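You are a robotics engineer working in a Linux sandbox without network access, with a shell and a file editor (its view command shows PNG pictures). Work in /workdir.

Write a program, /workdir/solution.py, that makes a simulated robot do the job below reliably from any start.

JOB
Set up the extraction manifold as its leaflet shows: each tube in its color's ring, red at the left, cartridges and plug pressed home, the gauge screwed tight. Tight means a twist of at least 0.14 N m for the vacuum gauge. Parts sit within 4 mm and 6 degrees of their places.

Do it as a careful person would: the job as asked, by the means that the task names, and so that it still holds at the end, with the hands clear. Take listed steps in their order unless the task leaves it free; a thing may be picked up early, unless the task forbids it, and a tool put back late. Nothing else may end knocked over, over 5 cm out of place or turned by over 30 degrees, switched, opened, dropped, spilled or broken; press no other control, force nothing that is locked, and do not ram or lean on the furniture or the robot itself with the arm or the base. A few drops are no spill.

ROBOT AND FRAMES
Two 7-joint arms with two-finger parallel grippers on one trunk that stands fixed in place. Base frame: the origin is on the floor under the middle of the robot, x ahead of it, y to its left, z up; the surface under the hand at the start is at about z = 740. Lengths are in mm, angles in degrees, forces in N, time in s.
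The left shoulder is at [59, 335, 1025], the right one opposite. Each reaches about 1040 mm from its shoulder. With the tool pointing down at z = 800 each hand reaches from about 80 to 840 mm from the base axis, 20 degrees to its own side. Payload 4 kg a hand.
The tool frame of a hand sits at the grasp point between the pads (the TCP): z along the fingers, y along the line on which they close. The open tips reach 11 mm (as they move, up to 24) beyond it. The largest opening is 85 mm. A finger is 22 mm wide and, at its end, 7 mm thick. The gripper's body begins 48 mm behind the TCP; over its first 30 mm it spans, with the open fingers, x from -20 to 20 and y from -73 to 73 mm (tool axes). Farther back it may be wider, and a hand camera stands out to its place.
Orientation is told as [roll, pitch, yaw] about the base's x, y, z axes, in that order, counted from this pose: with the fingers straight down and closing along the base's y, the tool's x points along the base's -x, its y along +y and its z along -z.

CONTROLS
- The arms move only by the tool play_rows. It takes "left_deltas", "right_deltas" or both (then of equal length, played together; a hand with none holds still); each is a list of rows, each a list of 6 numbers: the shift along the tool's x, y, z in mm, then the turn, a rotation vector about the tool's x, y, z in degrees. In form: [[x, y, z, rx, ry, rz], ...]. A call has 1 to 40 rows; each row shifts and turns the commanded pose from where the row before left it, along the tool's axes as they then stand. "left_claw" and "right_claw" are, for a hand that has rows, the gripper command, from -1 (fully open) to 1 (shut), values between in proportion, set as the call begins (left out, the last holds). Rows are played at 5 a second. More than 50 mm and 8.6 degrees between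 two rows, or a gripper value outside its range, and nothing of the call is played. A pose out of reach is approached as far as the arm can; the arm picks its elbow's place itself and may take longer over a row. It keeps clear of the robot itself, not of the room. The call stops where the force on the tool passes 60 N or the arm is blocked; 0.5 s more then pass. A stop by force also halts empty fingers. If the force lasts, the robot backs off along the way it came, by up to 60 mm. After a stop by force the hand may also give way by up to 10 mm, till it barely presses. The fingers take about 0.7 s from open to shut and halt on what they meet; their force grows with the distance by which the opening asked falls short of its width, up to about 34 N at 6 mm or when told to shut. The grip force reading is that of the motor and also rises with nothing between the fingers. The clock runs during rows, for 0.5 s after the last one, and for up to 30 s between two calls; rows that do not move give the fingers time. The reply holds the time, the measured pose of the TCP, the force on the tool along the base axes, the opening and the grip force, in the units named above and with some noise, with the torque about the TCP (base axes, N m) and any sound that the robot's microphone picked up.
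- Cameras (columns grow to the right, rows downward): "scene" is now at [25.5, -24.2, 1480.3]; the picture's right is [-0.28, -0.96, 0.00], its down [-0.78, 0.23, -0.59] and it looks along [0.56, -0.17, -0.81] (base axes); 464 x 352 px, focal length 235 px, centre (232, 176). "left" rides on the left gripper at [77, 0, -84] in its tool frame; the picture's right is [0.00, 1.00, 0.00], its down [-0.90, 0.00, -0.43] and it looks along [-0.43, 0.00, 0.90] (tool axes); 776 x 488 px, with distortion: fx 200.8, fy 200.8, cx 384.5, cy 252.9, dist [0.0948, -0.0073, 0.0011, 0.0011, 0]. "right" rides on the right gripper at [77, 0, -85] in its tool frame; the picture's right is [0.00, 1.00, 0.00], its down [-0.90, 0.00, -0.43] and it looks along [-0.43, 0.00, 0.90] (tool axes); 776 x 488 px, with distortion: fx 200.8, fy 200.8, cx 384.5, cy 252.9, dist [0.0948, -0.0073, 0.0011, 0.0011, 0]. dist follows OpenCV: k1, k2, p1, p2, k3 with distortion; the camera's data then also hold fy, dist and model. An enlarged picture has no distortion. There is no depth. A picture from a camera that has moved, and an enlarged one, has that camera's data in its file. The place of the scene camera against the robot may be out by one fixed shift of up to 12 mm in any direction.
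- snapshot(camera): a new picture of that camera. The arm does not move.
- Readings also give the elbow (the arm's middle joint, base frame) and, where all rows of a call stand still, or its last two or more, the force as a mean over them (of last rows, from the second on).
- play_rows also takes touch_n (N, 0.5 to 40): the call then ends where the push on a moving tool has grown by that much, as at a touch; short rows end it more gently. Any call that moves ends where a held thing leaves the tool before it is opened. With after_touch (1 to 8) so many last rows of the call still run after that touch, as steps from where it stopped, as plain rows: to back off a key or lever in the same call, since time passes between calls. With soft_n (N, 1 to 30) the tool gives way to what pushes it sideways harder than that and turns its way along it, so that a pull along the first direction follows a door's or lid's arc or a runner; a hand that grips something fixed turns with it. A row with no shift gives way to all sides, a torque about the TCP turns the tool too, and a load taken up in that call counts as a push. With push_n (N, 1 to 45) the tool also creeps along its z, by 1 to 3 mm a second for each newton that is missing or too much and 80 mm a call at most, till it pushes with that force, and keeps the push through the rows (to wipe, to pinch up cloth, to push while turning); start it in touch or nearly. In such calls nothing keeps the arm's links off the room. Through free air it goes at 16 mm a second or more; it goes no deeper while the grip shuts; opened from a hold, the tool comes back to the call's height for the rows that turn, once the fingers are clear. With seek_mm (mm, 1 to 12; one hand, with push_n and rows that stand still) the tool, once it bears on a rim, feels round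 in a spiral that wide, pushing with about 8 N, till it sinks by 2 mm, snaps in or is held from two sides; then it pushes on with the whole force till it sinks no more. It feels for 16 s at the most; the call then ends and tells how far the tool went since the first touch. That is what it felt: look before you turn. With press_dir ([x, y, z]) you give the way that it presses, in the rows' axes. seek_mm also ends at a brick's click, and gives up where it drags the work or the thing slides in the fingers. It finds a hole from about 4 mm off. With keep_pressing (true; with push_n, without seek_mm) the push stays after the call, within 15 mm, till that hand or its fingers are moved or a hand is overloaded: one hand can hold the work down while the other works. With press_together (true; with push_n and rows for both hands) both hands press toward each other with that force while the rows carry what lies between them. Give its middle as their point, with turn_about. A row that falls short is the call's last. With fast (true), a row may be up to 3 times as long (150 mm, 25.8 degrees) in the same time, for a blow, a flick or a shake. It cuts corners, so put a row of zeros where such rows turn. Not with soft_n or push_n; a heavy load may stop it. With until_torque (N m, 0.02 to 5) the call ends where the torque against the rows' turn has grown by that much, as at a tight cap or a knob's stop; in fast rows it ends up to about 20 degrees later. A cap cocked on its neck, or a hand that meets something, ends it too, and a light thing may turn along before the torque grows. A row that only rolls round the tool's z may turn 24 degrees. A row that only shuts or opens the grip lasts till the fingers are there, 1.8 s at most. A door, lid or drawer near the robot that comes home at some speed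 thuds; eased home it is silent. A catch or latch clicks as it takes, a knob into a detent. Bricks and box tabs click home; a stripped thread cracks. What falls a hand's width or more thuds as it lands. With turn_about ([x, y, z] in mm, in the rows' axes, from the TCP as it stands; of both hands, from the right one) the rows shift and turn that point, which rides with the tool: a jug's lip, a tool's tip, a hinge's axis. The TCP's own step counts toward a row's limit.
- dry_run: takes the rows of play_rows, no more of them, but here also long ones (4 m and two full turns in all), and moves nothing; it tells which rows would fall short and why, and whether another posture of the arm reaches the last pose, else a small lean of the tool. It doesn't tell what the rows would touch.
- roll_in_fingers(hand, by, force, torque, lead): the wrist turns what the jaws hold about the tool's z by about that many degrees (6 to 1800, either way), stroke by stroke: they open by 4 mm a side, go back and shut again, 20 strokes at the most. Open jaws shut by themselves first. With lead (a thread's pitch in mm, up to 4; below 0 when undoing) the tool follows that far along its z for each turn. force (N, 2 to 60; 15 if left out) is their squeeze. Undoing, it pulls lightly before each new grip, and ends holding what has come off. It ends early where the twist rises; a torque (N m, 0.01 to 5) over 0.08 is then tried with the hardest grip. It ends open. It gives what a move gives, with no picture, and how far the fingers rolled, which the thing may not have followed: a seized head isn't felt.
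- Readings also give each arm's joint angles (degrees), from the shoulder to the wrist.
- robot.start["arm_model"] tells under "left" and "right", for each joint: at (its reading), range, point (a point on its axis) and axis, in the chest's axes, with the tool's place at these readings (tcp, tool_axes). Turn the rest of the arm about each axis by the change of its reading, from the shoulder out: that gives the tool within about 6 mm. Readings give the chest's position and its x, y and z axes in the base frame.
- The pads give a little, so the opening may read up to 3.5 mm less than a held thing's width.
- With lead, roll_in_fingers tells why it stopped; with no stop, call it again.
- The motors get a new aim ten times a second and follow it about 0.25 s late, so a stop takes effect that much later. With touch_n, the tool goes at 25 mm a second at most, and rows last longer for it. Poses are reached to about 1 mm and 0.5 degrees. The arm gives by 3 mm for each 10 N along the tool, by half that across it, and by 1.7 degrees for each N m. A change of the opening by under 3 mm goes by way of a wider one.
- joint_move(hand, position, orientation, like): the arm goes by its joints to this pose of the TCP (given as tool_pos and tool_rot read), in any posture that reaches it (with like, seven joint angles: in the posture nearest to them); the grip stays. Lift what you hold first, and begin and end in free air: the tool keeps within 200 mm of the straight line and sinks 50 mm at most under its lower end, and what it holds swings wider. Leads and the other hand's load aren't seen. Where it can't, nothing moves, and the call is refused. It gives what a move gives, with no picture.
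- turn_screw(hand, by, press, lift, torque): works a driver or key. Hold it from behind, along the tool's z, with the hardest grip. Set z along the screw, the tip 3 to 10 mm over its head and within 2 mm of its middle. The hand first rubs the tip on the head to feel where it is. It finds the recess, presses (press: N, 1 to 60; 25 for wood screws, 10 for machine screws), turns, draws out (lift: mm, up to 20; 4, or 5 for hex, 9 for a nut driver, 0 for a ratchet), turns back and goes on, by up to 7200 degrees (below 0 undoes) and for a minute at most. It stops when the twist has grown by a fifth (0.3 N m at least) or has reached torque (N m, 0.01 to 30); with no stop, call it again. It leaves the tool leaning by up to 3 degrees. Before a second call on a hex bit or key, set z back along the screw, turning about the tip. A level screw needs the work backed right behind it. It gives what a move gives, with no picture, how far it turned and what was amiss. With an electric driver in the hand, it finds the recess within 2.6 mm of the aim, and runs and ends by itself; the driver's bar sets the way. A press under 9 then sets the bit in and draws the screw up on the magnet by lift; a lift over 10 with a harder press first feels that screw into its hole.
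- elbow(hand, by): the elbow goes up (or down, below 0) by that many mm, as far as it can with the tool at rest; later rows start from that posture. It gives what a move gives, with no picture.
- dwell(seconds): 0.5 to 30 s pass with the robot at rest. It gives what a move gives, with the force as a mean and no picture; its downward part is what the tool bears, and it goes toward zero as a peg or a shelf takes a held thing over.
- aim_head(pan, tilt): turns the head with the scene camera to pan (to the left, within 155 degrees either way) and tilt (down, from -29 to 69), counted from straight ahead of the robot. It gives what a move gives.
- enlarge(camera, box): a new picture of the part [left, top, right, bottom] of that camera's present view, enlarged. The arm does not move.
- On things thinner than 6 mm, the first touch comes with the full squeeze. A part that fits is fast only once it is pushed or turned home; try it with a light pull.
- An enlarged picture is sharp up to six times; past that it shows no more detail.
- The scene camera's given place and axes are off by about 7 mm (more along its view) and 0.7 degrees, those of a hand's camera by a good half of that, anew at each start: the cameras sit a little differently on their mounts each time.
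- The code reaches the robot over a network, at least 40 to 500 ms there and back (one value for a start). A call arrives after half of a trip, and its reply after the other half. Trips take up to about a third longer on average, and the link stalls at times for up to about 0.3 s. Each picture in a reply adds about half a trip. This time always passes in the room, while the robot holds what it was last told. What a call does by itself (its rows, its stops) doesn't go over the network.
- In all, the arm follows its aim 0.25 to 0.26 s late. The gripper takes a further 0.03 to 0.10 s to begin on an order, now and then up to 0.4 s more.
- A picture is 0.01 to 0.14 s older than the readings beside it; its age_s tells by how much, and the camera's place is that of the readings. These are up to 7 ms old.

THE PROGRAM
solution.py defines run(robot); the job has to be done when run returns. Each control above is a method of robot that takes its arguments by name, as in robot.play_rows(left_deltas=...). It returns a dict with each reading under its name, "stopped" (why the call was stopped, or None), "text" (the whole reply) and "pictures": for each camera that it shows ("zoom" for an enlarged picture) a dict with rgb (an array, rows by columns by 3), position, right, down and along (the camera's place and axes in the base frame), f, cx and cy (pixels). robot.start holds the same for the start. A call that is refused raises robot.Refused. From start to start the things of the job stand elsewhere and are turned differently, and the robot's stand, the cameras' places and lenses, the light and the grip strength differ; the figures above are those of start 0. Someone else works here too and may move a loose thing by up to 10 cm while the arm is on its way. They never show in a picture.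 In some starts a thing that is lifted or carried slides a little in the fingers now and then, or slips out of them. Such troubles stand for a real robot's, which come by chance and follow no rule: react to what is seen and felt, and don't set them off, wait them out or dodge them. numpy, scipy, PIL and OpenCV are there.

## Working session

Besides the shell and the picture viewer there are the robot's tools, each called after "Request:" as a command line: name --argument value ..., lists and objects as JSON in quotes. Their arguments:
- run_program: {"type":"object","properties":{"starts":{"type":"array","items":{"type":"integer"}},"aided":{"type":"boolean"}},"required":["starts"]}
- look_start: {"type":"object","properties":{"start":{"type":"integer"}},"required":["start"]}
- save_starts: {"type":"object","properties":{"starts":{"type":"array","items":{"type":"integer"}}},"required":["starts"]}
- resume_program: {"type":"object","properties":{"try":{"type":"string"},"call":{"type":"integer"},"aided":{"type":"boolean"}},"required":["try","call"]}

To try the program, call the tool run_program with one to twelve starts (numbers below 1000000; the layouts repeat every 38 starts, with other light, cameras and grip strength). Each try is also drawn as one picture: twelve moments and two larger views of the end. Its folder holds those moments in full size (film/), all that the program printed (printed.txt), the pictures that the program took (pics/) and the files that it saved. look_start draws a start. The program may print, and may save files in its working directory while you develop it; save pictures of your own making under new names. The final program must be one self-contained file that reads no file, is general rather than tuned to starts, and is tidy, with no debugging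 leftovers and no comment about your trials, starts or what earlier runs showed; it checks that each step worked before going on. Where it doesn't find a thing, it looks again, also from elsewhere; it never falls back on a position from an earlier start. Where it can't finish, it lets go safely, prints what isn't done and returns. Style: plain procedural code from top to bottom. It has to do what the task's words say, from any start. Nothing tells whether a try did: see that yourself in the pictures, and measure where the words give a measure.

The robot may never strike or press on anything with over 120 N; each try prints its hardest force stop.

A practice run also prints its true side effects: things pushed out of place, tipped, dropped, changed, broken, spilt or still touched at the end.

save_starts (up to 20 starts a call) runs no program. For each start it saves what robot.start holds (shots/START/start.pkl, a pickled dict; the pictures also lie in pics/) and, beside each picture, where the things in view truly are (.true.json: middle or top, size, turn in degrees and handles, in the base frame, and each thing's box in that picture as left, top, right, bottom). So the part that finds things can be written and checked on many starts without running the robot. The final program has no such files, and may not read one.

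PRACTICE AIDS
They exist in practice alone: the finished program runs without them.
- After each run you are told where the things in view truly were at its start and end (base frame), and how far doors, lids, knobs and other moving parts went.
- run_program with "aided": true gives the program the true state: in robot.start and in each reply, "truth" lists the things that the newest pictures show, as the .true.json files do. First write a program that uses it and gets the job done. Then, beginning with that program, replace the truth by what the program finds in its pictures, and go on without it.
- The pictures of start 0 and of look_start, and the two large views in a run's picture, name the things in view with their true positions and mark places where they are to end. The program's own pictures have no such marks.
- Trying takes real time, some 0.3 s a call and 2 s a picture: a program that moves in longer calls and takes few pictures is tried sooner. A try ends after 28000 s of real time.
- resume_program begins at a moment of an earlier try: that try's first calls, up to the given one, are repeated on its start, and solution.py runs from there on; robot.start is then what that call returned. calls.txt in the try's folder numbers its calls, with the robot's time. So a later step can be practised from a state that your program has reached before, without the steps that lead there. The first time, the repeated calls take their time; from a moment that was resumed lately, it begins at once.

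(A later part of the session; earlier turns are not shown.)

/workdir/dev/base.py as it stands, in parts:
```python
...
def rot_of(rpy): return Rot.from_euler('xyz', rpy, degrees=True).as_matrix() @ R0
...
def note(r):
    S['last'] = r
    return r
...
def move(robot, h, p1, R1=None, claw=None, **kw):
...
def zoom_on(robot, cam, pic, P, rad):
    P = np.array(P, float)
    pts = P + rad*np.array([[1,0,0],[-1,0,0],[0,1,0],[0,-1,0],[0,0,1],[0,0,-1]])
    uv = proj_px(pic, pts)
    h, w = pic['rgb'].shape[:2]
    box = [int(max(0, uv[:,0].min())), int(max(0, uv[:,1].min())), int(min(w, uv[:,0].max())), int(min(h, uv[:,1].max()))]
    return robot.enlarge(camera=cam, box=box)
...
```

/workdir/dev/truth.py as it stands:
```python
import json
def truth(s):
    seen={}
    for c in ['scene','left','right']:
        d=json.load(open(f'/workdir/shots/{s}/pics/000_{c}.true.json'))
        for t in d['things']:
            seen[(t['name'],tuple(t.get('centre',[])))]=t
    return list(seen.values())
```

Request:
run_program --starts '[0]'

```text
start 0: the program crashed; ended at 90 s after 75 calls; force stops 0; side effects: none; picture: runs/004_start0/film.png
truly, at the start (base frame, mm): glass manifold tank middle [553.0, -139.0, 788.0], turned -84.0 degrees; tube rack middle [501.0, -419.0, 780.0], turned -116.0 degrees; manifold lid middle [685.0, -145.0, 767.0], turned -85.0 degrees; red collection tube middle [613.0, 111.0, 782.0], turned -95.0 degrees; yellow collection tube middle [525.0, 119.0, 782.0], turned -95.0 degrees; green collection tube middle [656.0, 107.0, 782.0], turned -95.0 degrees; blue collection tube middle [569.0, 115.0, 782.0], turned -95.0 degrees; extraction cartridge middle [379.0, -71.0, 749.0], turned -80.0 degrees; extraction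 cartridge middle [567.0, 68.0, 782.0], turned -95.0 degrees; extraction cartridge middle [611.0, 65.0, 782.0], turned -95.0 degrees; extraction cartridge middle [701.0, -8.0, 749.0], turned 111.0 degrees; vacuum gauge middle [706.0, 103.0, 770.0], turned -95.0 degrees; vent plug middle [726.0, -30.0, 748.0], turned -168.0 degrees; parts holder middle [614.0, 87.0, 756.0], turned -95.0 degrees; manifold leaflet middle [856.0, -156.0, 873.0], turned -88.0 degrees; blue t-shirt middle [468.0, 608.0, 784.0], its own corners (two of the hem, then the upper outer ends) [[562.0, 616.0, 744.0], [457.0, 588.0, 742.0], [548.0, 736.0, 752.0], [537.0, 548.0, 741.0]], the middle of its top edge [357.0, 640.0, 744.0], 12% lying open
truly, at the end (base frame, mm): glass manifold tank middle [553.0, -139.0, 788.0], turned -84.0 degrees; tube rack middle [501.0, -419.0, 780.0], turned -116.0 degrees; manifold lid middle [685.0, -145.0, 767.0], turned -85.0 degrees; red collection tube middle [613.0, 111.0, 782.0], turned -95.0 degrees; yellow collection tube middle [525.0, 119.0, 782.0], turned -95.0 degrees; green collection tube middle [656.0, 107.0, 782.0], turned -95.0 degrees; blue collection tube middle [569.0, 115.0, 782.0], turned -95.0 degrees; extraction cartridge middle [379.0, -71.0, 749.0], turned -80.0 degrees; extraction cartridge middle [567.0, 68.0, 782.0], turned -95.0 degrees; extraction cartridge middle [611.0, 65.0, 782.0], turned -95.0 degrees; extraction cartridge middle [701.0, -8.0, 749.0], turned 111.0 degrees; vacuum gauge middle [706.0, 103.0, 770.0], turned -95.0 degrees; vent plug middle [726.0, -30.0, 748.0], turned -168.0 degrees; parts holder middle [614.0, 87.0, 756.0], turned -95.0 degrees; cover nut middle [575.0, -672.0, 847.0], turned -90.0 degrees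; roller middle [587.0, -709.0, 812.0], turned -90.0 degrees
> [470.1, -329.1, 958.2] [0.0, -35.2, -70.2] None 13.5 []
move right [ 451 -419 1000] -> [451.8, -419.9, 999.5] [0.3, 0.1, 0.4] None 17.1 []
move right [ 577. -139.  988.] -> [576.3, -139.1, 987.9] [-0.3, 0.1, -0.3] None 20.0 []
move right [ 429. -139.  947.] -> [430.2, -140.3, 945.9] [0.0, -45.1, 0.1] None 24.0 []
move right [ 521. -228.  966.] -> [520.5, -228.6, 965.6] [0.2, -35.0, 70.2] None 28.3 []
move right [521. -50. 966.] -> [520.5, -49.0, 964.2] [0.3, -35.2, -70.2] None 34.1 []
move right [ 503 -139 1000] -> [503.0, -139.8, 1001.3] [0.5, 0.3, 0.1] None 37.6 []
move right [ 709. -145.  967.] -> [710.3, -146.7, 966.1] [-0.1, 0.1, -0.1] None 39.7 []
move right [ 561. -145.  926.] -> [557.7, -144.4, 925.7] [-0.3, -45.2, 0.3] None 43.8 []
move right [ 653. -234.  945.] -> [652.7, -232.4, 944.4] [0.0, -34.8, 69.8] None 47.1 []
move right [653. -56. 945.] -> [653.9, -57.4, 945.2] [0.0, -34.9, -70.1] None 52.7 []
move right [ 635 -145 1000] -> [635.5, -145.7, 1000.1] [0.0, -0.1, 0.2] None 56.3 []
move right [ 450 -350 1000] -> [452.5, -350.8, 998.9] [0.3, -0.3, 0.1] None 58.5 []
move left [658.  80. 960.] -> [657.4, 79.0, 962.2] [0.0, 0.0, 0.1] None 61.2 []
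move left [506.  80. 939.] -> [508.0, 80.6, 937.3] [0.1, -45.0, -0.1] None 67.0 []
move left [598. 169. 936.] -> [596.0, 169.1, 936.3] [-0.1, -40.3, -70.1] None 72.0 []
move left [559.  -4. 949.] -> [559.1, -4.0, 947.0] [0.1, -40.1, 50.2] None 79.2 []
move left [ 450  250 1000] -> [451.5, 250.6, 999.5] [0.0, 0.1, -0.1] None 84.3 []
move right [ 340 -380  830] -> [397.0, -362.3, 919.7] [-3.0, -29.0, -7.9] None 86.1 []
move right [ 380 -190  840] -> [397.4, -362.3, 919.7] [-3.0, -29.0, -7.8] None 87.9 []
Traceback (most recent call last):
  File "solution.py", line 77, in run
    shoot('right', [379,-71,749], 40)
    ~~~~~^^^^^^^^^^^^^^^^^^^^^^^^^^^^
  File "solution.py", line 56, in shoot
    r = zoom_on(robot, h, pic, P, rad)
  File "solution.py", line 45, in zoom_on
    return robot.enlarge(camera=cam, box=box)
           ~~~~~~~~~~~~~^^^^^^^^^^^^^^^^^^^^^
Refused: 796 is not a number from 0 to 776
```

```bash
cd /workdir; ls runs; ls runs/*/pics | grep zoom.png | tr '\n' ' '
```

```text
003_start0
004_start0
003_zoom.png 004_zoom.png 005_zoom.png 006_zoom.png 007_zoom.png 008_zoom.png 009_zoom.png 013_zoom.png 003_zoom.png 006_zoom.png 010_zoom.png 014_zoom.png 019_zoom.png 022_zoom.png 026_zoom.png 030_zoom.png 035_zoom.png 038_zoom.png 042_zoom.png 046_zoom.png 052_zoom.png 054_zoom.png 055_zoom.png 059_zoom.png 061_zoom.png 062_zoom.png 066_zoom.png 068_zoom.png 069_zoom.png 073_zoom.png 075_zoom.png 076_zoom.png 081_zoom.png 084_zoom.png 086_zoom.png 
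```

View /workdir/pics/a.png

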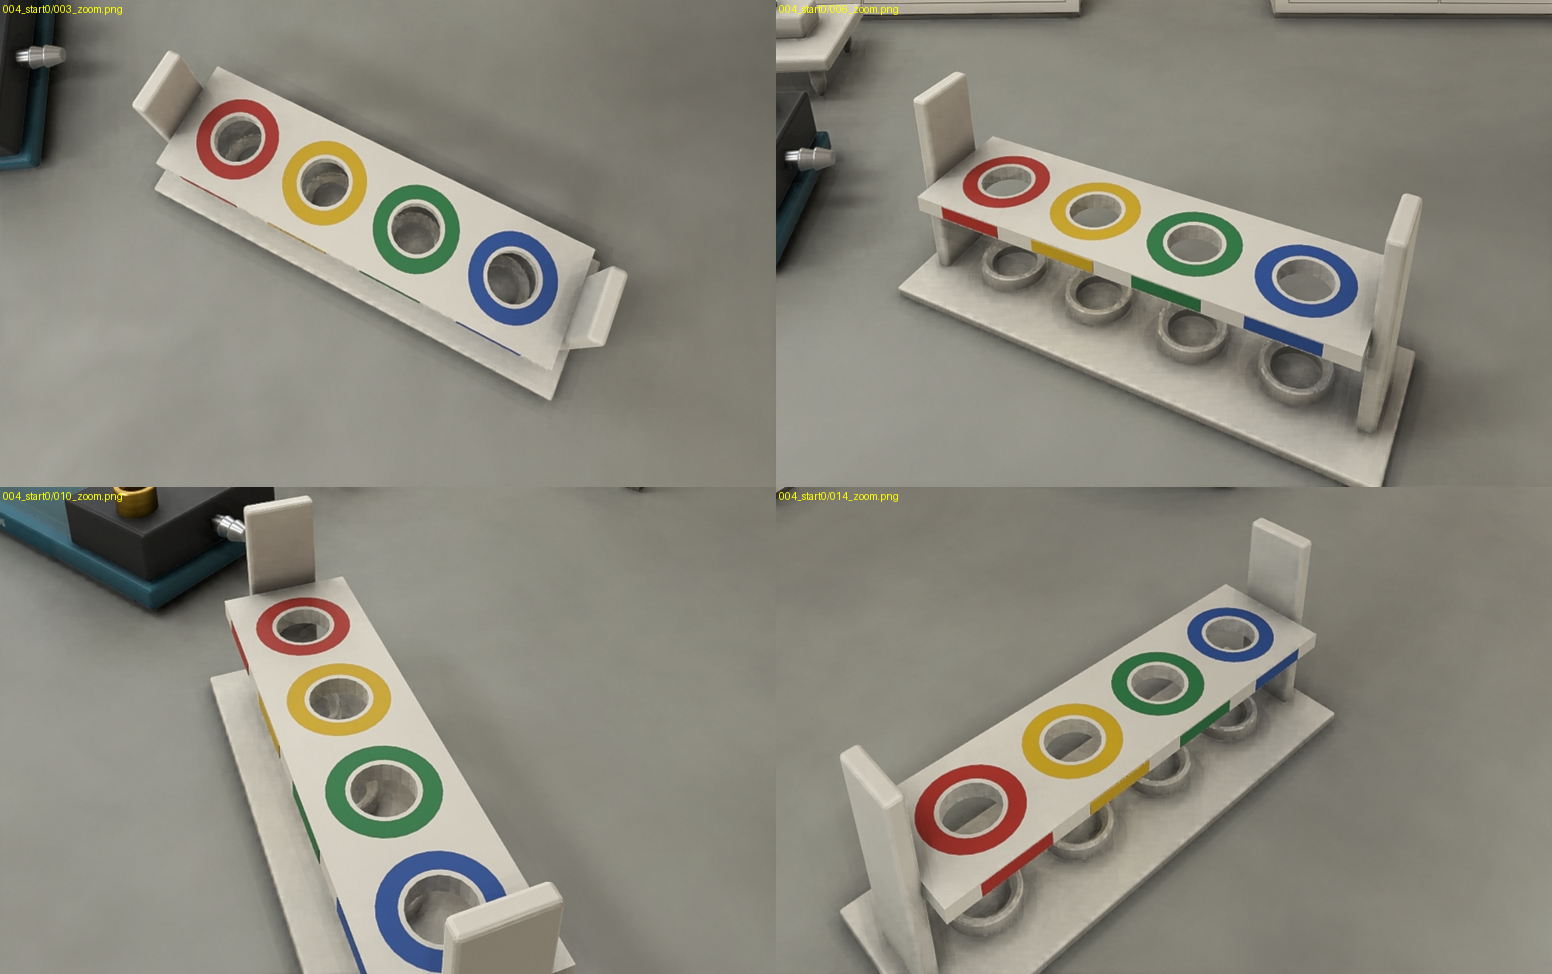

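View /workdir/pics/b.png

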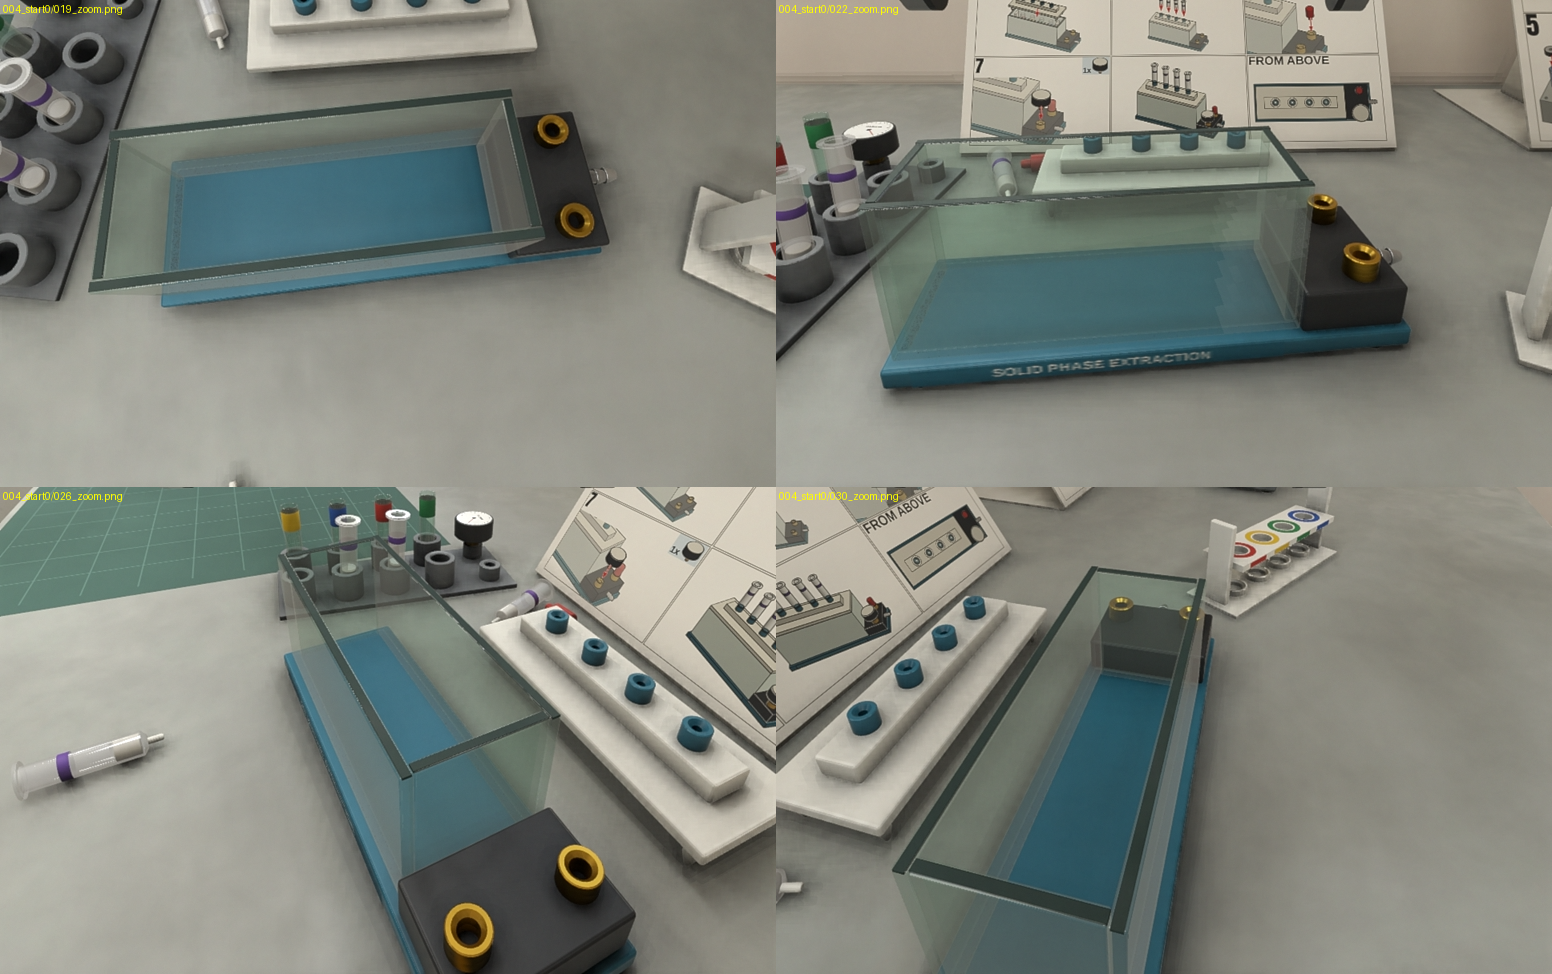

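View /workdir/pics/c.png

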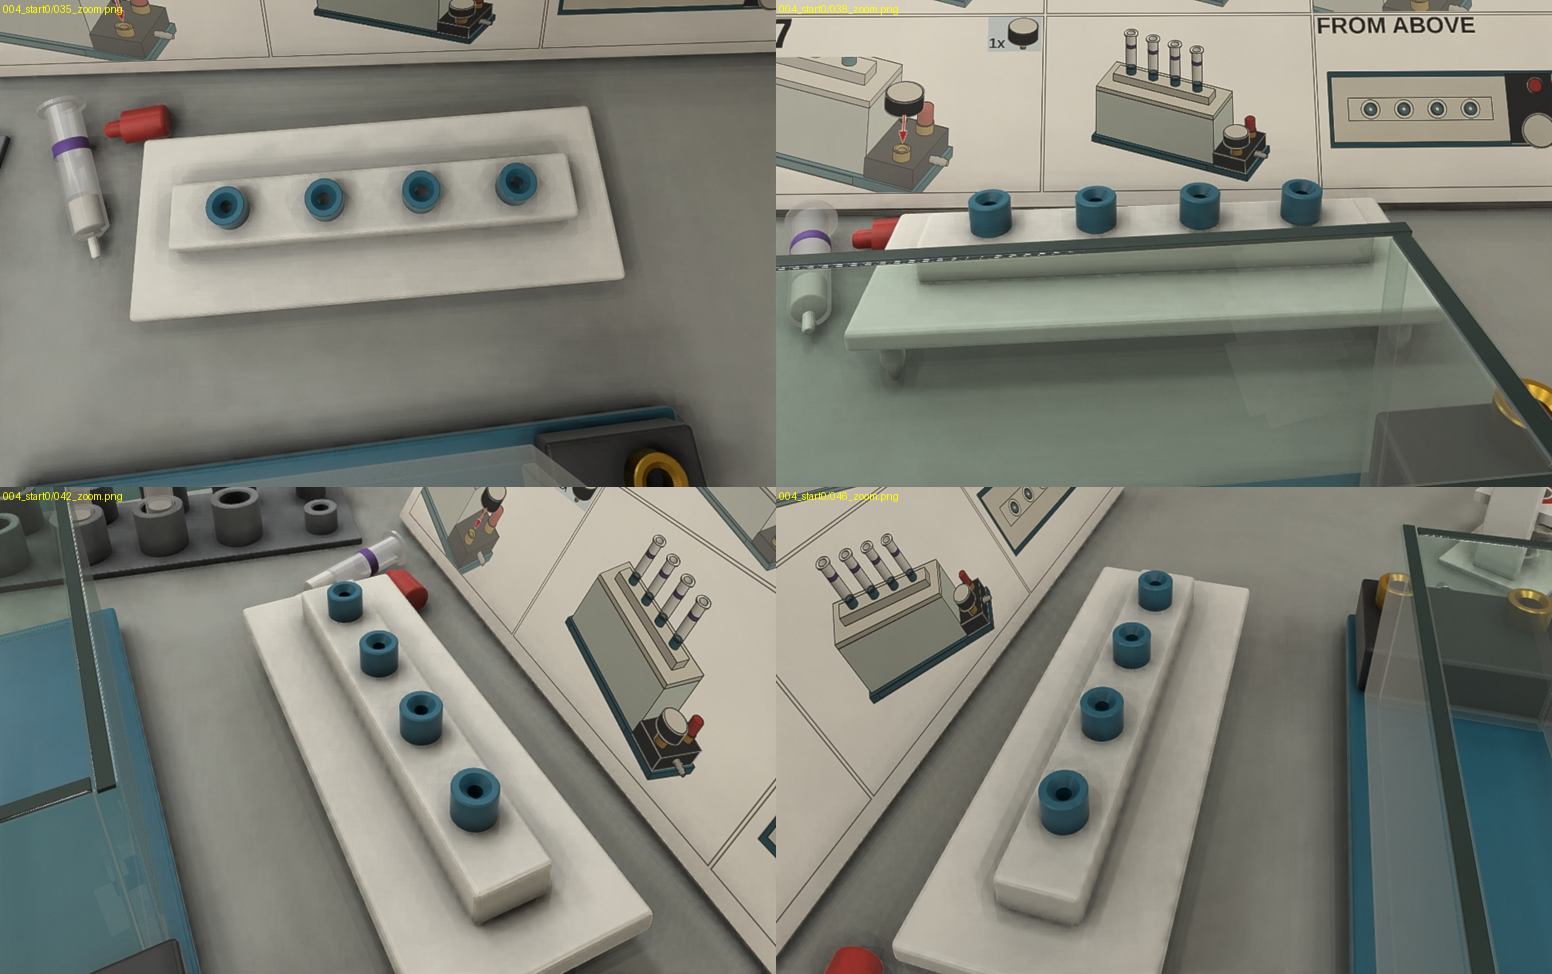

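```bash
cd /workdir; p=runs/004_start0/pics; python3 dev/mont.py pics/a.png 2 180 0 $p/{052,059,066,073}_zoom.png;  python3 dev/mont.py pics/b.png 2 180 0 $p/{054,055,068,069}_zoom.png
```

```text
(no output)
```

View /workdir/pics/a.png

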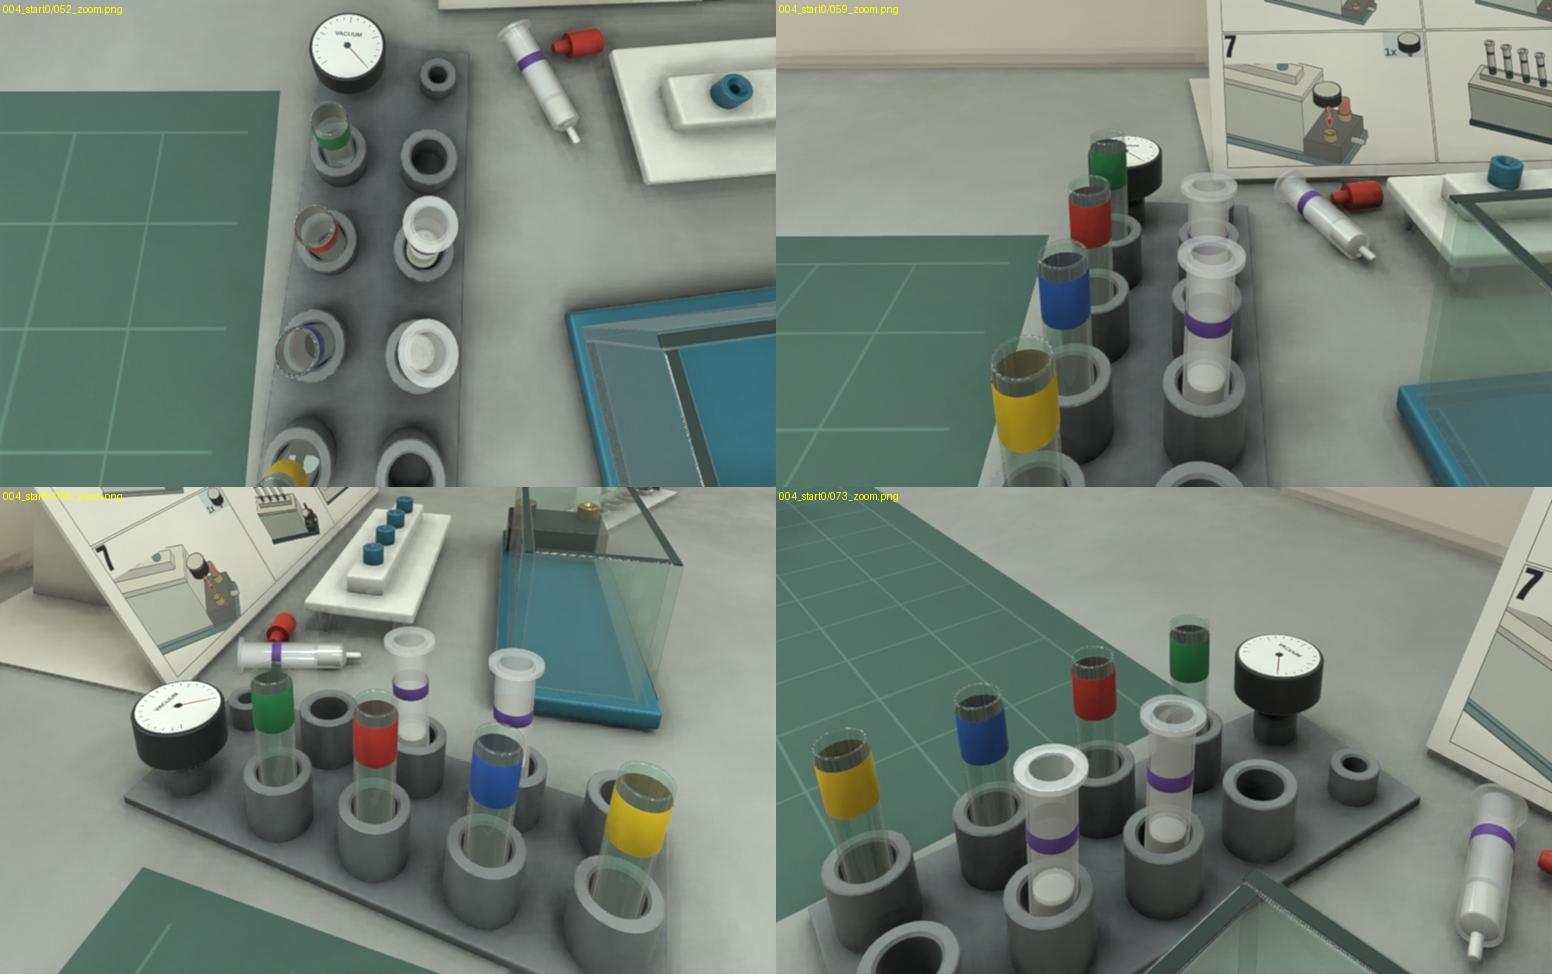

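View /workdir/pics/b.png

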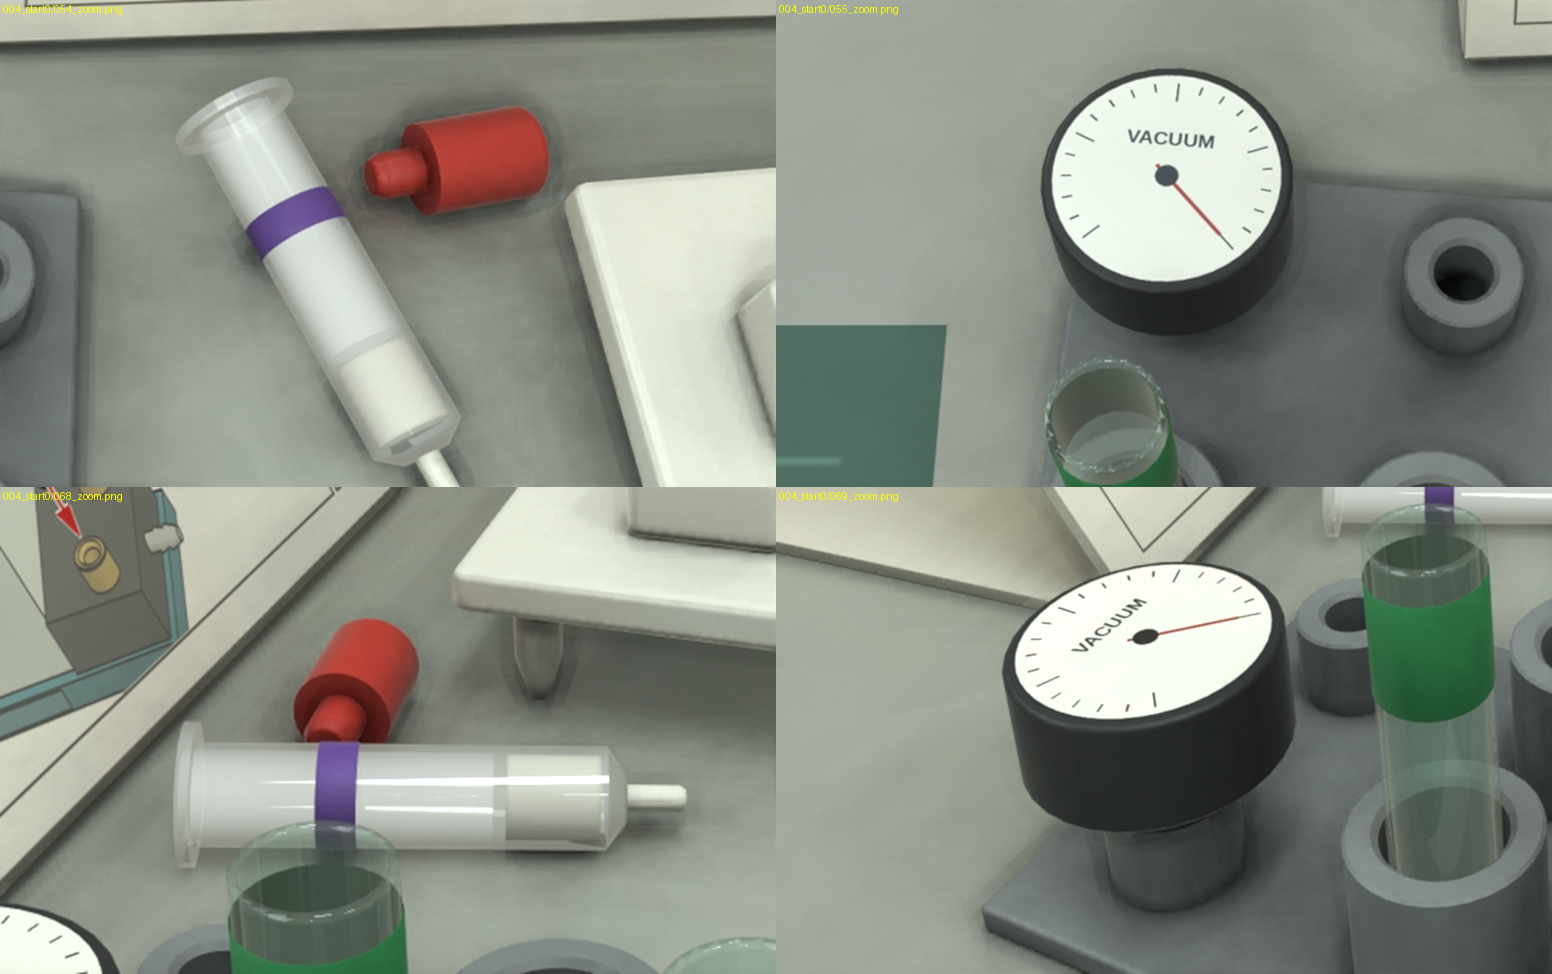

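```bash
cd /workdir
cat dev/base.py > solution.py; cat >> solution.py <<'EOF'
def run(robot):
    note(robot.start)
    def shoot(h, P, rad):
        pic = robot.snapshot(camera=h)['pictures'][h]
        r = zoom_on(robot, h, pic, P, rad)
    r = robot.dry_run(right_deltas=[[0,0,100,0,0,0],[-500,0,0,0,0,0],[500,0,0,0,0,0],[0,0,0,0,0,90],[0,0,0,0,0,-170],[0,0,0,0,0,-20]]); print(r)
    r = robot.dry_run(right_deltas=[[0,0,100,0,0,0],[0,0,0,0,0,90]]); print(r)
    r = robot.dry_run(right_deltas=[[0,0,100,0,0,0],[0,0,0,0,0,-90]]); print(r)
    r = robot.dry_run(right_deltas=[[0,0,0,0,0,0],[0,450,0,0,0,0]]); print(r)
    for k in range(3):
        r = move(robot, 'right', [400,-130,1000], rot_of([0,-65,90]))
    print(r['text'])
    for k in range(3):
        move(robot, 'left', [400,30,1000], rot_of([0,0,-90]))
    for claw in (-1, 0.0, 0.4, 1):
        r = note(robot.play_rows(left_deltas=[[0]*6]*4, left_claw=claw)); print(claw, r['left_gripper_width'], r['left_grasp_force'], r['left_tool_pos'])
        shoot('right', [400,30,1040], 80)
    robot.snapshot(camera='left')
    move(robot, 'left', [400,30,1000], rot_of([0,0,0]))
    shoot('right', [400,30,1100], 140)
    robot.enlarge(camera='scene', box=[60,60,260,220])
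    move(robot, 'right', [400,-330,1000], rot_of([0,0,0]))
    r = move(robot, 'left', [330,60,780], rot_of([0,0,0]))
    r = move(robot, 'left', [330,60,750], rot_of([0,0,0]), touch_n=3); print(r['text'])
    r = note(robot.dwell(seconds=1)); print(r['text'])
    for d in (0.3, 0.3, 0.5, 1, 2):
        r = note(robot.play_rows(left_deltas=[[0,0,-d,0,0,0]])); print(d, r['left_tool_pos'], r['left_force'], r['t'])
    for d in (0.3, 0.3, 0.5, 1, 2, -0.5, -1, -3):
        r = note(robot.play_rows(left_deltas=[[0,d,0,0,0,0]])); print(d, r['left_tool_pos'], r['left_force'], r['t'])
    r = move(robot, 'left', [330,60,950], rot_of([0,0,0]), claw=-1)
    r = note(robot.joint_move(hand='left', position=[400,200,1000], orientation=[0,0,150])); print(r['text'])
    r = robot.dry_run(left_deltas=[[0,0,100,0,0,0]]); print(r)
EOF
```

```text
(no output)
```

Request:
run_program --starts '[0]'

```text
start 0: the program ran to its end; ended at 56 s after 47 calls; force stops 0; side effects: none; picture: runs/005_start0/film.png
truly, at the start (base frame, mm): glass manifold tank middle [553.0, -139.0, 788.0], turned -84.0 degrees; tube rack middle [501.0, -419.0, 780.0], turned -116.0 degrees; manifold lid middle [685.0, -145.0, 767.0], turned -85.0 degrees; red collection tube middle [613.0, 111.0, 782.0], turned -95.0 degrees; yellow collection tube middle [525.0, 119.0, 782.0], turned -95.0 degrees; green collection tube middle [656.0, 107.0, 782.0], turned -95.0 degrees; blue collection tube middle [569.0, 115.0, 782.0], turned -95.0 degrees; extraction cartridge middle [379.0, -71.0, 749.0], turned -80.0 degrees; extraction cartridge middle [567.0, 68.0, 782.0], turned -95.0 degrees; extraction cartridge middle [611.0, 65.0, 782.0], turned -95.0 degrees; extraction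 cartridge middle [701.0, -8.0, 749.0], turned 111.0 degrees; vacuum gauge middle [706.0, 103.0, 770.0], turned -95.0 degrees; vent plug middle [726.0, -30.0, 748.0], turned -168.0 degrees; parts holder middle [614.0, 87.0, 756.0], turned -95.0 degrees; manifold leaflet middle [856.0, -156.0, 873.0], turned -88.0 degrees; blue t-shirt middle [468.0, 608.0, 784.0], its own corners (two of the hem, then the upper outer ends) [[562.0, 616.0, 744.0], [457.0, 588.0, 742.0], [548.0, 736.0, 752.0], [537.0, 548.0, 741.0]], the middle of its top edge [357.0, 640.0, 744.0], 12% lying open
truly, at the end (base frame, mm): glass manifold tank middle [553.0, -139.0, 788.0], turned -84.0 degrees; tube rack middle [524.0, -399.0, 780.0], turned -112.0 degrees; manifold lid middle [685.0, -145.0, 767.0], turned -85.0 degrees; red collection tube middle [613.0, 111.0, 782.0], turned -95.0 degrees; yellow collection tube middle [525.0, 119.0, 782.0], turned -95.0 degrees; green collection tube middle [656.0, 107.0, 782.0], turned -95.0 degrees; blue collection tube middle [569.0, 115.0, 782.0], turned -95.0 degrees; extraction cartridge middle [379.0, -71.0, 749.0], turned -80.0 degrees; extraction cartridge middle [567.0, 68.0, 782.0], turned -95.0 degrees; extraction cartridge middle [611.0, 65.0, 782.0], turned -95.0 degrees; extraction cartridge middle [701.0, -8.0, 749.0], turned 111.0 degrees; vacuum gauge middle [706.0, 103.0, 770.0], turned -95.0 degrees; vent plug middle [726.0, -30.0, 748.0], turned -168.0 degrees; parts holder middle [614.0, 87.0, 756.0], turned -95.0 degrees; cover nut middle [575.0, -672.0, 847.0], turned -90.0 degrees
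0.0], [0.0, 1.0, 0.0], [0.0, 0.0, 1.0]]
head pan, tilt: [-16.6, 54.0]
stopped in row 1 (left hand): the force on the tool changed by as much as was asked; the commanded pose now lies on the row's line, as far along as the tool got
t: 36.6
left_tool_pos: [330.5, 59.6, 764.0]
left_tool_rot: [-0.2, 0.0, 0.4]
left_force: [-0.1, 0.7, 0.1]
left_mean force: [-0.17, -0.03, -0.01]
left_torque: [-0.02, 0.01, 0.01]
left_gripper_width: 0.2
left_grasp_force: 25.2
left_joint angles: [3.3, 62.6, -69.0, 117.3, 72.5, 60.2, 68.8]
left_elbow: [430.5, 317.8, 1224.5]
right_tool_pos: [399.9, -331.1, 998.8]
right_tool_rot: [0.4, -0.1, -0.1]
right_force: [0.1, 0.2, 0.3]
right_mean force: [-0.11, 0.04, 0.17]
right_torque: [0.01, 0.0, -0.02]
right_gripper_width: 85.3
right_grasp_force: 0.0
right_joint angles: [-50.9, 58.6, -112.9, 106.3, 52.9, 99.5, 114.7]
right_elbow: [273.7, -618.6, 1248.0]
chest position: [-0.1, -0.2, 1024.9]
chest axes: [[1.0, 0.0, 0.0], [0.0, 1.0, 0.0], [0.0, 0.0, 1.0]]
head pan, tilt: [-16.6, 54.0]
0.3 [330.5, 59.6, 764.0] [-0.2, 1.0, -0.2] 37.5
0.3 [329.5, 59.8, 765.1] [-0.4, 0.0, 0.2] 38.5
0.5 [329.4, 59.8, 765.0] [0.3, 0.7, 0.2] 39.4
1 [329.6, 59.9, 765.9] [-0.1, -0.4, 0.1] 40.4
2 [329.7, 59.9, 768.2] [-0.1, -0.3, -0.4] 41.4
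0.3 [329.6, 59.8, 769.0] [0.4, 0.5, 0.2] 42.3
0.3 [329.6, 59.8, 769.0] [-0.1, 0.0, -0.4] 43.3
0.5 [330.0, 60.9, 769.1] [0.7, 0.4, 0.0] 44.2
1 [330.4, 61.9, 768.1] [0.6, 0.2, 0.1] 45.2
2 [330.9, 63.8, 768.0] [0.2, -0.7, 0.4] 46.2
-0.5 [331.0, 63.7, 768.1] [0.6, -0.4, 0.4] 47.1
-1 [329.6, 62.7, 768.1] [0.4, 0.4, -0.1] 48.1
-3 [329.7, 59.7, 768.0] [0.3, -0.5, 1.4] 49.0
move left [330  60 950] -> [330.1, 60.9, 949.7] [0.0, 0.1, -0.3] None 51.0 []
t: 55.9
left_tool_pos: [400.0, 200.1, 1000.4]
left_tool_rot: [0.2, -0.1, 150.2]
left_force: [-0.5, 0.5, -0.1]
left_torque: [-0.02, -0.01, -0.01]
left_gripper_width: 85.3
left_grasp_force: 0.0
left_joint angles: [13.1, 11.0, -9.0, 103.2, 1.7, 66.0, 7.3]
left_elbow: [140.0, 316.8, 1436.9]
right_tool_pos: [399.9, -331.1, 998.8]
right_tool_rot: [0.4, -0.1, -0.1]
right_force: [0.1, -0.2, -0.6]
right_torque: [-0.01, -0.01, 0.03]
right_gripper_width: 85.3
right_grasp_force: 0.0
right_joint angles: [-50.9, 58.6, -112.9, 106.3, 52.9, 99.5, 114.7]
right_elbow: [273.7, -618.6, 1248.0]
chest position: [-0.1, -0.2, 1024.9]
chest axes: [[1.0, 0.0, 0.0], [0.0, 1.0, 0.0], [0.0, 0.0, 1.0]]
head pan, tilt: [-16.6, 54.0]
{'stopped': None, 'text': 'every row is in reach', 'every row is in reach': '', 'pictures': {}}
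```

```bash
cd /workdir; grep -v -E "^(chest|head pan|right_elbow|left_elbow|right_gr|left_tool_rot)" runs/005_start0/printed.txt | cut -c1-900 | head -90; ls runs/005_start0/pics | grep png | tr '\n' ' '
```

```text
{'stopped': None, 'text': 'right hand would fall short: row 2, 3, 5, 6 (row 2: joint 4 at its end (1 is at the shoulder); short by 219.0 mm and 0.0 degrees; another posture of the arm reaches the last pose)', 'right hand would fall short': 'row 2, 3, 5, 6 (row 2: joint 4 at its end (1 is at the shoulder); short by 219.0 mm and 0.0 degrees; another posture of the arm reaches the last pose)', 'pictures': {}}
{'stopped': None, 'text': 'every row is in reach', 'every row is in reach': '', 'pictures': {}}
{'stopped': None, 'text': 'right hand would fall short: row 2 (row 2: joint 6, 7 at its end (1 is at the shoulder); short by 1.0 mm and 15.0 degrees; another posture of the arm reaches the last pose)', 'right hand would fall short': 'row 2 (row 2: joint 6, 7 at its end (1 is at the shoulder); short by 1.0 mm and 15.0 degrees; another posture of the arm reaches the last pose)', 'pictures': {}}
{'stopped': None, 'text': 'right hand would fall short: row 2 (row 2: the arm would meet the other arm; short by 44.0 mm and 0.0 degrees; no clear posture reaches the last pose from here; it does with the tool turned by [15.0, 0.0, 0.0] degrees about the base axes)', 'right hand would fall short': 'row 2 (row 2: the arm would meet the other arm; short by 44.0 mm and 0.0 degrees; no clear posture reaches the last pose from here; it does with the tool turned by [15.0, 0.0, 0.0] degrees about the base axes)', 'pictures': {}}
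move right [ 400 -130 1000] -> [399.0, -131.9, 1001.7] [1.7, -64.1, 87.1] None 5.2 []
move right [ 400 -130 1000] -> [398.3, -130.5, 1001.1] [1.7, -64.1, 87.2] None 6.2 []
move right [ 400 -130 1000] -> [397.6, -130.4, 1002.5] [1.6, -64.1, 87.2] None 7.1 []
t: 7.1
left_tool_pos: [482.0, 251.0, 1027.8]
left_force: [-0.5, -0.1, 0.2]
left_torque: [0.0, -0.01, 0.02]
left_gripper_width: 85.2
left_grasp_force: 0.0
left_joint angles: [-5.5, 19.3, -22.2, 88.1, 7.5, 74.1, 162.3]
right_tool_pos: [397.6, -130.4, 1002.5]
right_tool_rot: [1.6, -64.1, 87.2]
right_force: [0.3, -0.1, 0.3]
right_torque: [0.02, -0.01, 0.0]
right_joint angles: [-13.0, 118.5, -175.0, 123.5, 78.8, 110.7, 174.7]
right joints allow a turn about the tool's z of: [360.0, 0.0]
move left [ 400   30 1000] -> [400.1, 31.1, 1000.6] [-0.2, 0.0, -89.8] None 10.3 []
move left [ 400   30 1000] -> [399.6, 29.9, 1000.3] [0.3, 0.0, -90.3] None 11.2 []
move left [ 400   30 1000] -> [399.6, 29.9, 1000.1] [-0.2, 0.2, -89.8] None 12.2 []
-1 85.2 0.0 [399.8, 29.9, 1000.2]
0.0 42.3 0.0 [399.7, 29.9, 1000.2]
0.4 25.1 0.0 [399.7, 29.9, 1000.2]
1 0.2 25.1 [399.7, 29.9, 1000.2]
move left [ 400   30 1000] -> [400.7, 28.7, 999.6] [0.0, -0.1, -0.1] None 26.1 []
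move right [ 400 -330 1000] -> [399.8, -331.7, 999.0] [0.4, 0.0, -0.3] None 30.8 []
move left [330  60 780] -> [330.3, 59.3, 779.0] [-0.2, 0.0, -0.1] None 32.9 []
move left [330  60 750] -> [330.5, 59.6, 764.0] [-0.2, 0.1, -0.1] stopped in row 1 (left hand): the force on the tool changed by as much as was asked; the commanded pose now lies on the row's line, as far along as the tool got 34.7 []
t: 34.7
left_tool_pos: [330.5, 59.6, 764.0]
left_force: [1.1, 0.3, -0.4]
left_torque: [-0.01, 0.0, -0.01]
left_gripper_width: 0.2
left_grasp_force: 24.7
left_joint angles: [3.3, 62.7, -69.0, 117.3, 72.5, 60.3, 69.3]
right_tool_pos: [399.8, -331.2, 998.8]
right_tool_rot: [0.4, -0.1, -0.1]
right_force: [0.1, -0.8, -0.6]
right_torque: [0.0, -0.02, -0.04]
right_joint angles: [-50.9, 58.6, -112.9, 106.3, 52.9, 99.5, 114.7]
left joints allow a turn about the tool's z of: [110.0, -360.0]
stopped in row 1 (left hand): the force on the tool changed by as much as was asked; the commanded pose now lies on the row's line, as far along as the tool got
t: 36.6
left_tool_pos: [330.5, 59.6, 764.0]
left_force: [-0.1, 0.7, 0.1]
left_mean force: [-0.17, -0.03, -0.01]
left_torque: [-0.02, 0.01, 0.01]
left_gripper_width: 0.2
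left_grasp_force: 25.2
left_joint angles: [3.3, 62.6, -69.0, 117.3, 72.5, 60.2, 68.8]
right_tool_pos: [399.9, -331.1, 998.8]
right_tool_rot: [0.4, -0.1, -0.1]
right_force: [0.1, 0.2, 0.3]
right_mean force: [-0.11, 0.04, 0.17]
right_torque: [0.01, 0.0, -0.02]
right_joint angles: [-50.9, 58.6, -112.9, 106.3, 52.9, 99.5, 114.7]
0.3 [330.5, 59.6, 764.0] [-0.2, 1.0, -0.2] 37.5
0.3 [329.5, 59.8, 765.1] [-0.4, 0.0, 0.2] 38.5
0.5 [329.4, 59.8, 765.0] [0.3, 0.7, 0.2] 39.4
1 [329.6, 59.9, 765.9] [-0.1, -0.4, 0.1] 40.4
2 [329.7, 59.9, 768.2] [-0.1, -0.3, -0.4] 41.4
0.3 [329.6, 59.8, 769.0] [0.4, 0.5, 0.2] 42.3
0.3 [329.6, 59.8, 769.0] [-0.1, 0.0, -0.4] 43.3
0.5 [330.0, 60.9, 769.1] [0.7, 0.4, 0.0] 44.2
1 [330.4, 61.9, 768.1] [0.6, 0.2, 0.1] 45.2
2 [330.9, 63.8, 768.0] [0.2, -0.7, 0.4] 46.2
-0.5 [331.0, 63.7, 768.1] [0.6, -0.4, 0.4] 47.1
-1 [329.6, 62.7, 768.1] [0.4, 0.4, -0.1] 48.1
-3 [329.7, 59.7, 768.0] [0.3, -0.5, 1.4] 49.0
move left [330  60 950] -> [330.1, 60.9, 949.7] [0.0, 0.1, -0.3] None 51.0 []
t: 55.9
left_tool_pos: [400.0, 200.1, 1000.4]
left_force: [-0.5, 0.5, -0.1]
left_torque: [-0.02, -0.01, -0.01]
left_gripper_width: 85.3
left_grasp_force: 0.0
left_joint angles: [13.1, 11.0, -9.0, 103.2, 1.7, 66.0, 7.3]
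right_tool_pos: [399.9, -331.1, 998.8]
right_tool_rot: [0.4, -0.1, -0.1]
right_force: [0.1, -0.2, -0.6]
right_torque: [-0.01, -0.01, 0.03]
right_joint angles: [-50.9, 58.6, -112.9, 106.3, 52.9, 99.5, 114.7]
{'stopped': None, 'text': 'every row is in reach', 'every row is in reach': '', 'pictures': {}}
000_left.png 000_right.png 000_scene.png 014_right.png 015_zoom.png 018_right.png 019_zoom.png 021_right.png 022_zoom.png 025_right.png 026_zoom.png 027_left.png 029_right.png 030_zoom.png 031_zoom.png 
```

```bash
cd /workdir; p=runs/005_start0/pics; python3 dev/mont.py pics/a.png 2 180 0 $p/{015,022,026,030}_zoom.png;  python3 dev/mont.py pics/b.png 4 0 400 runs/005_start0/film/0[0-7]*.png
```

```text
(no output)
```

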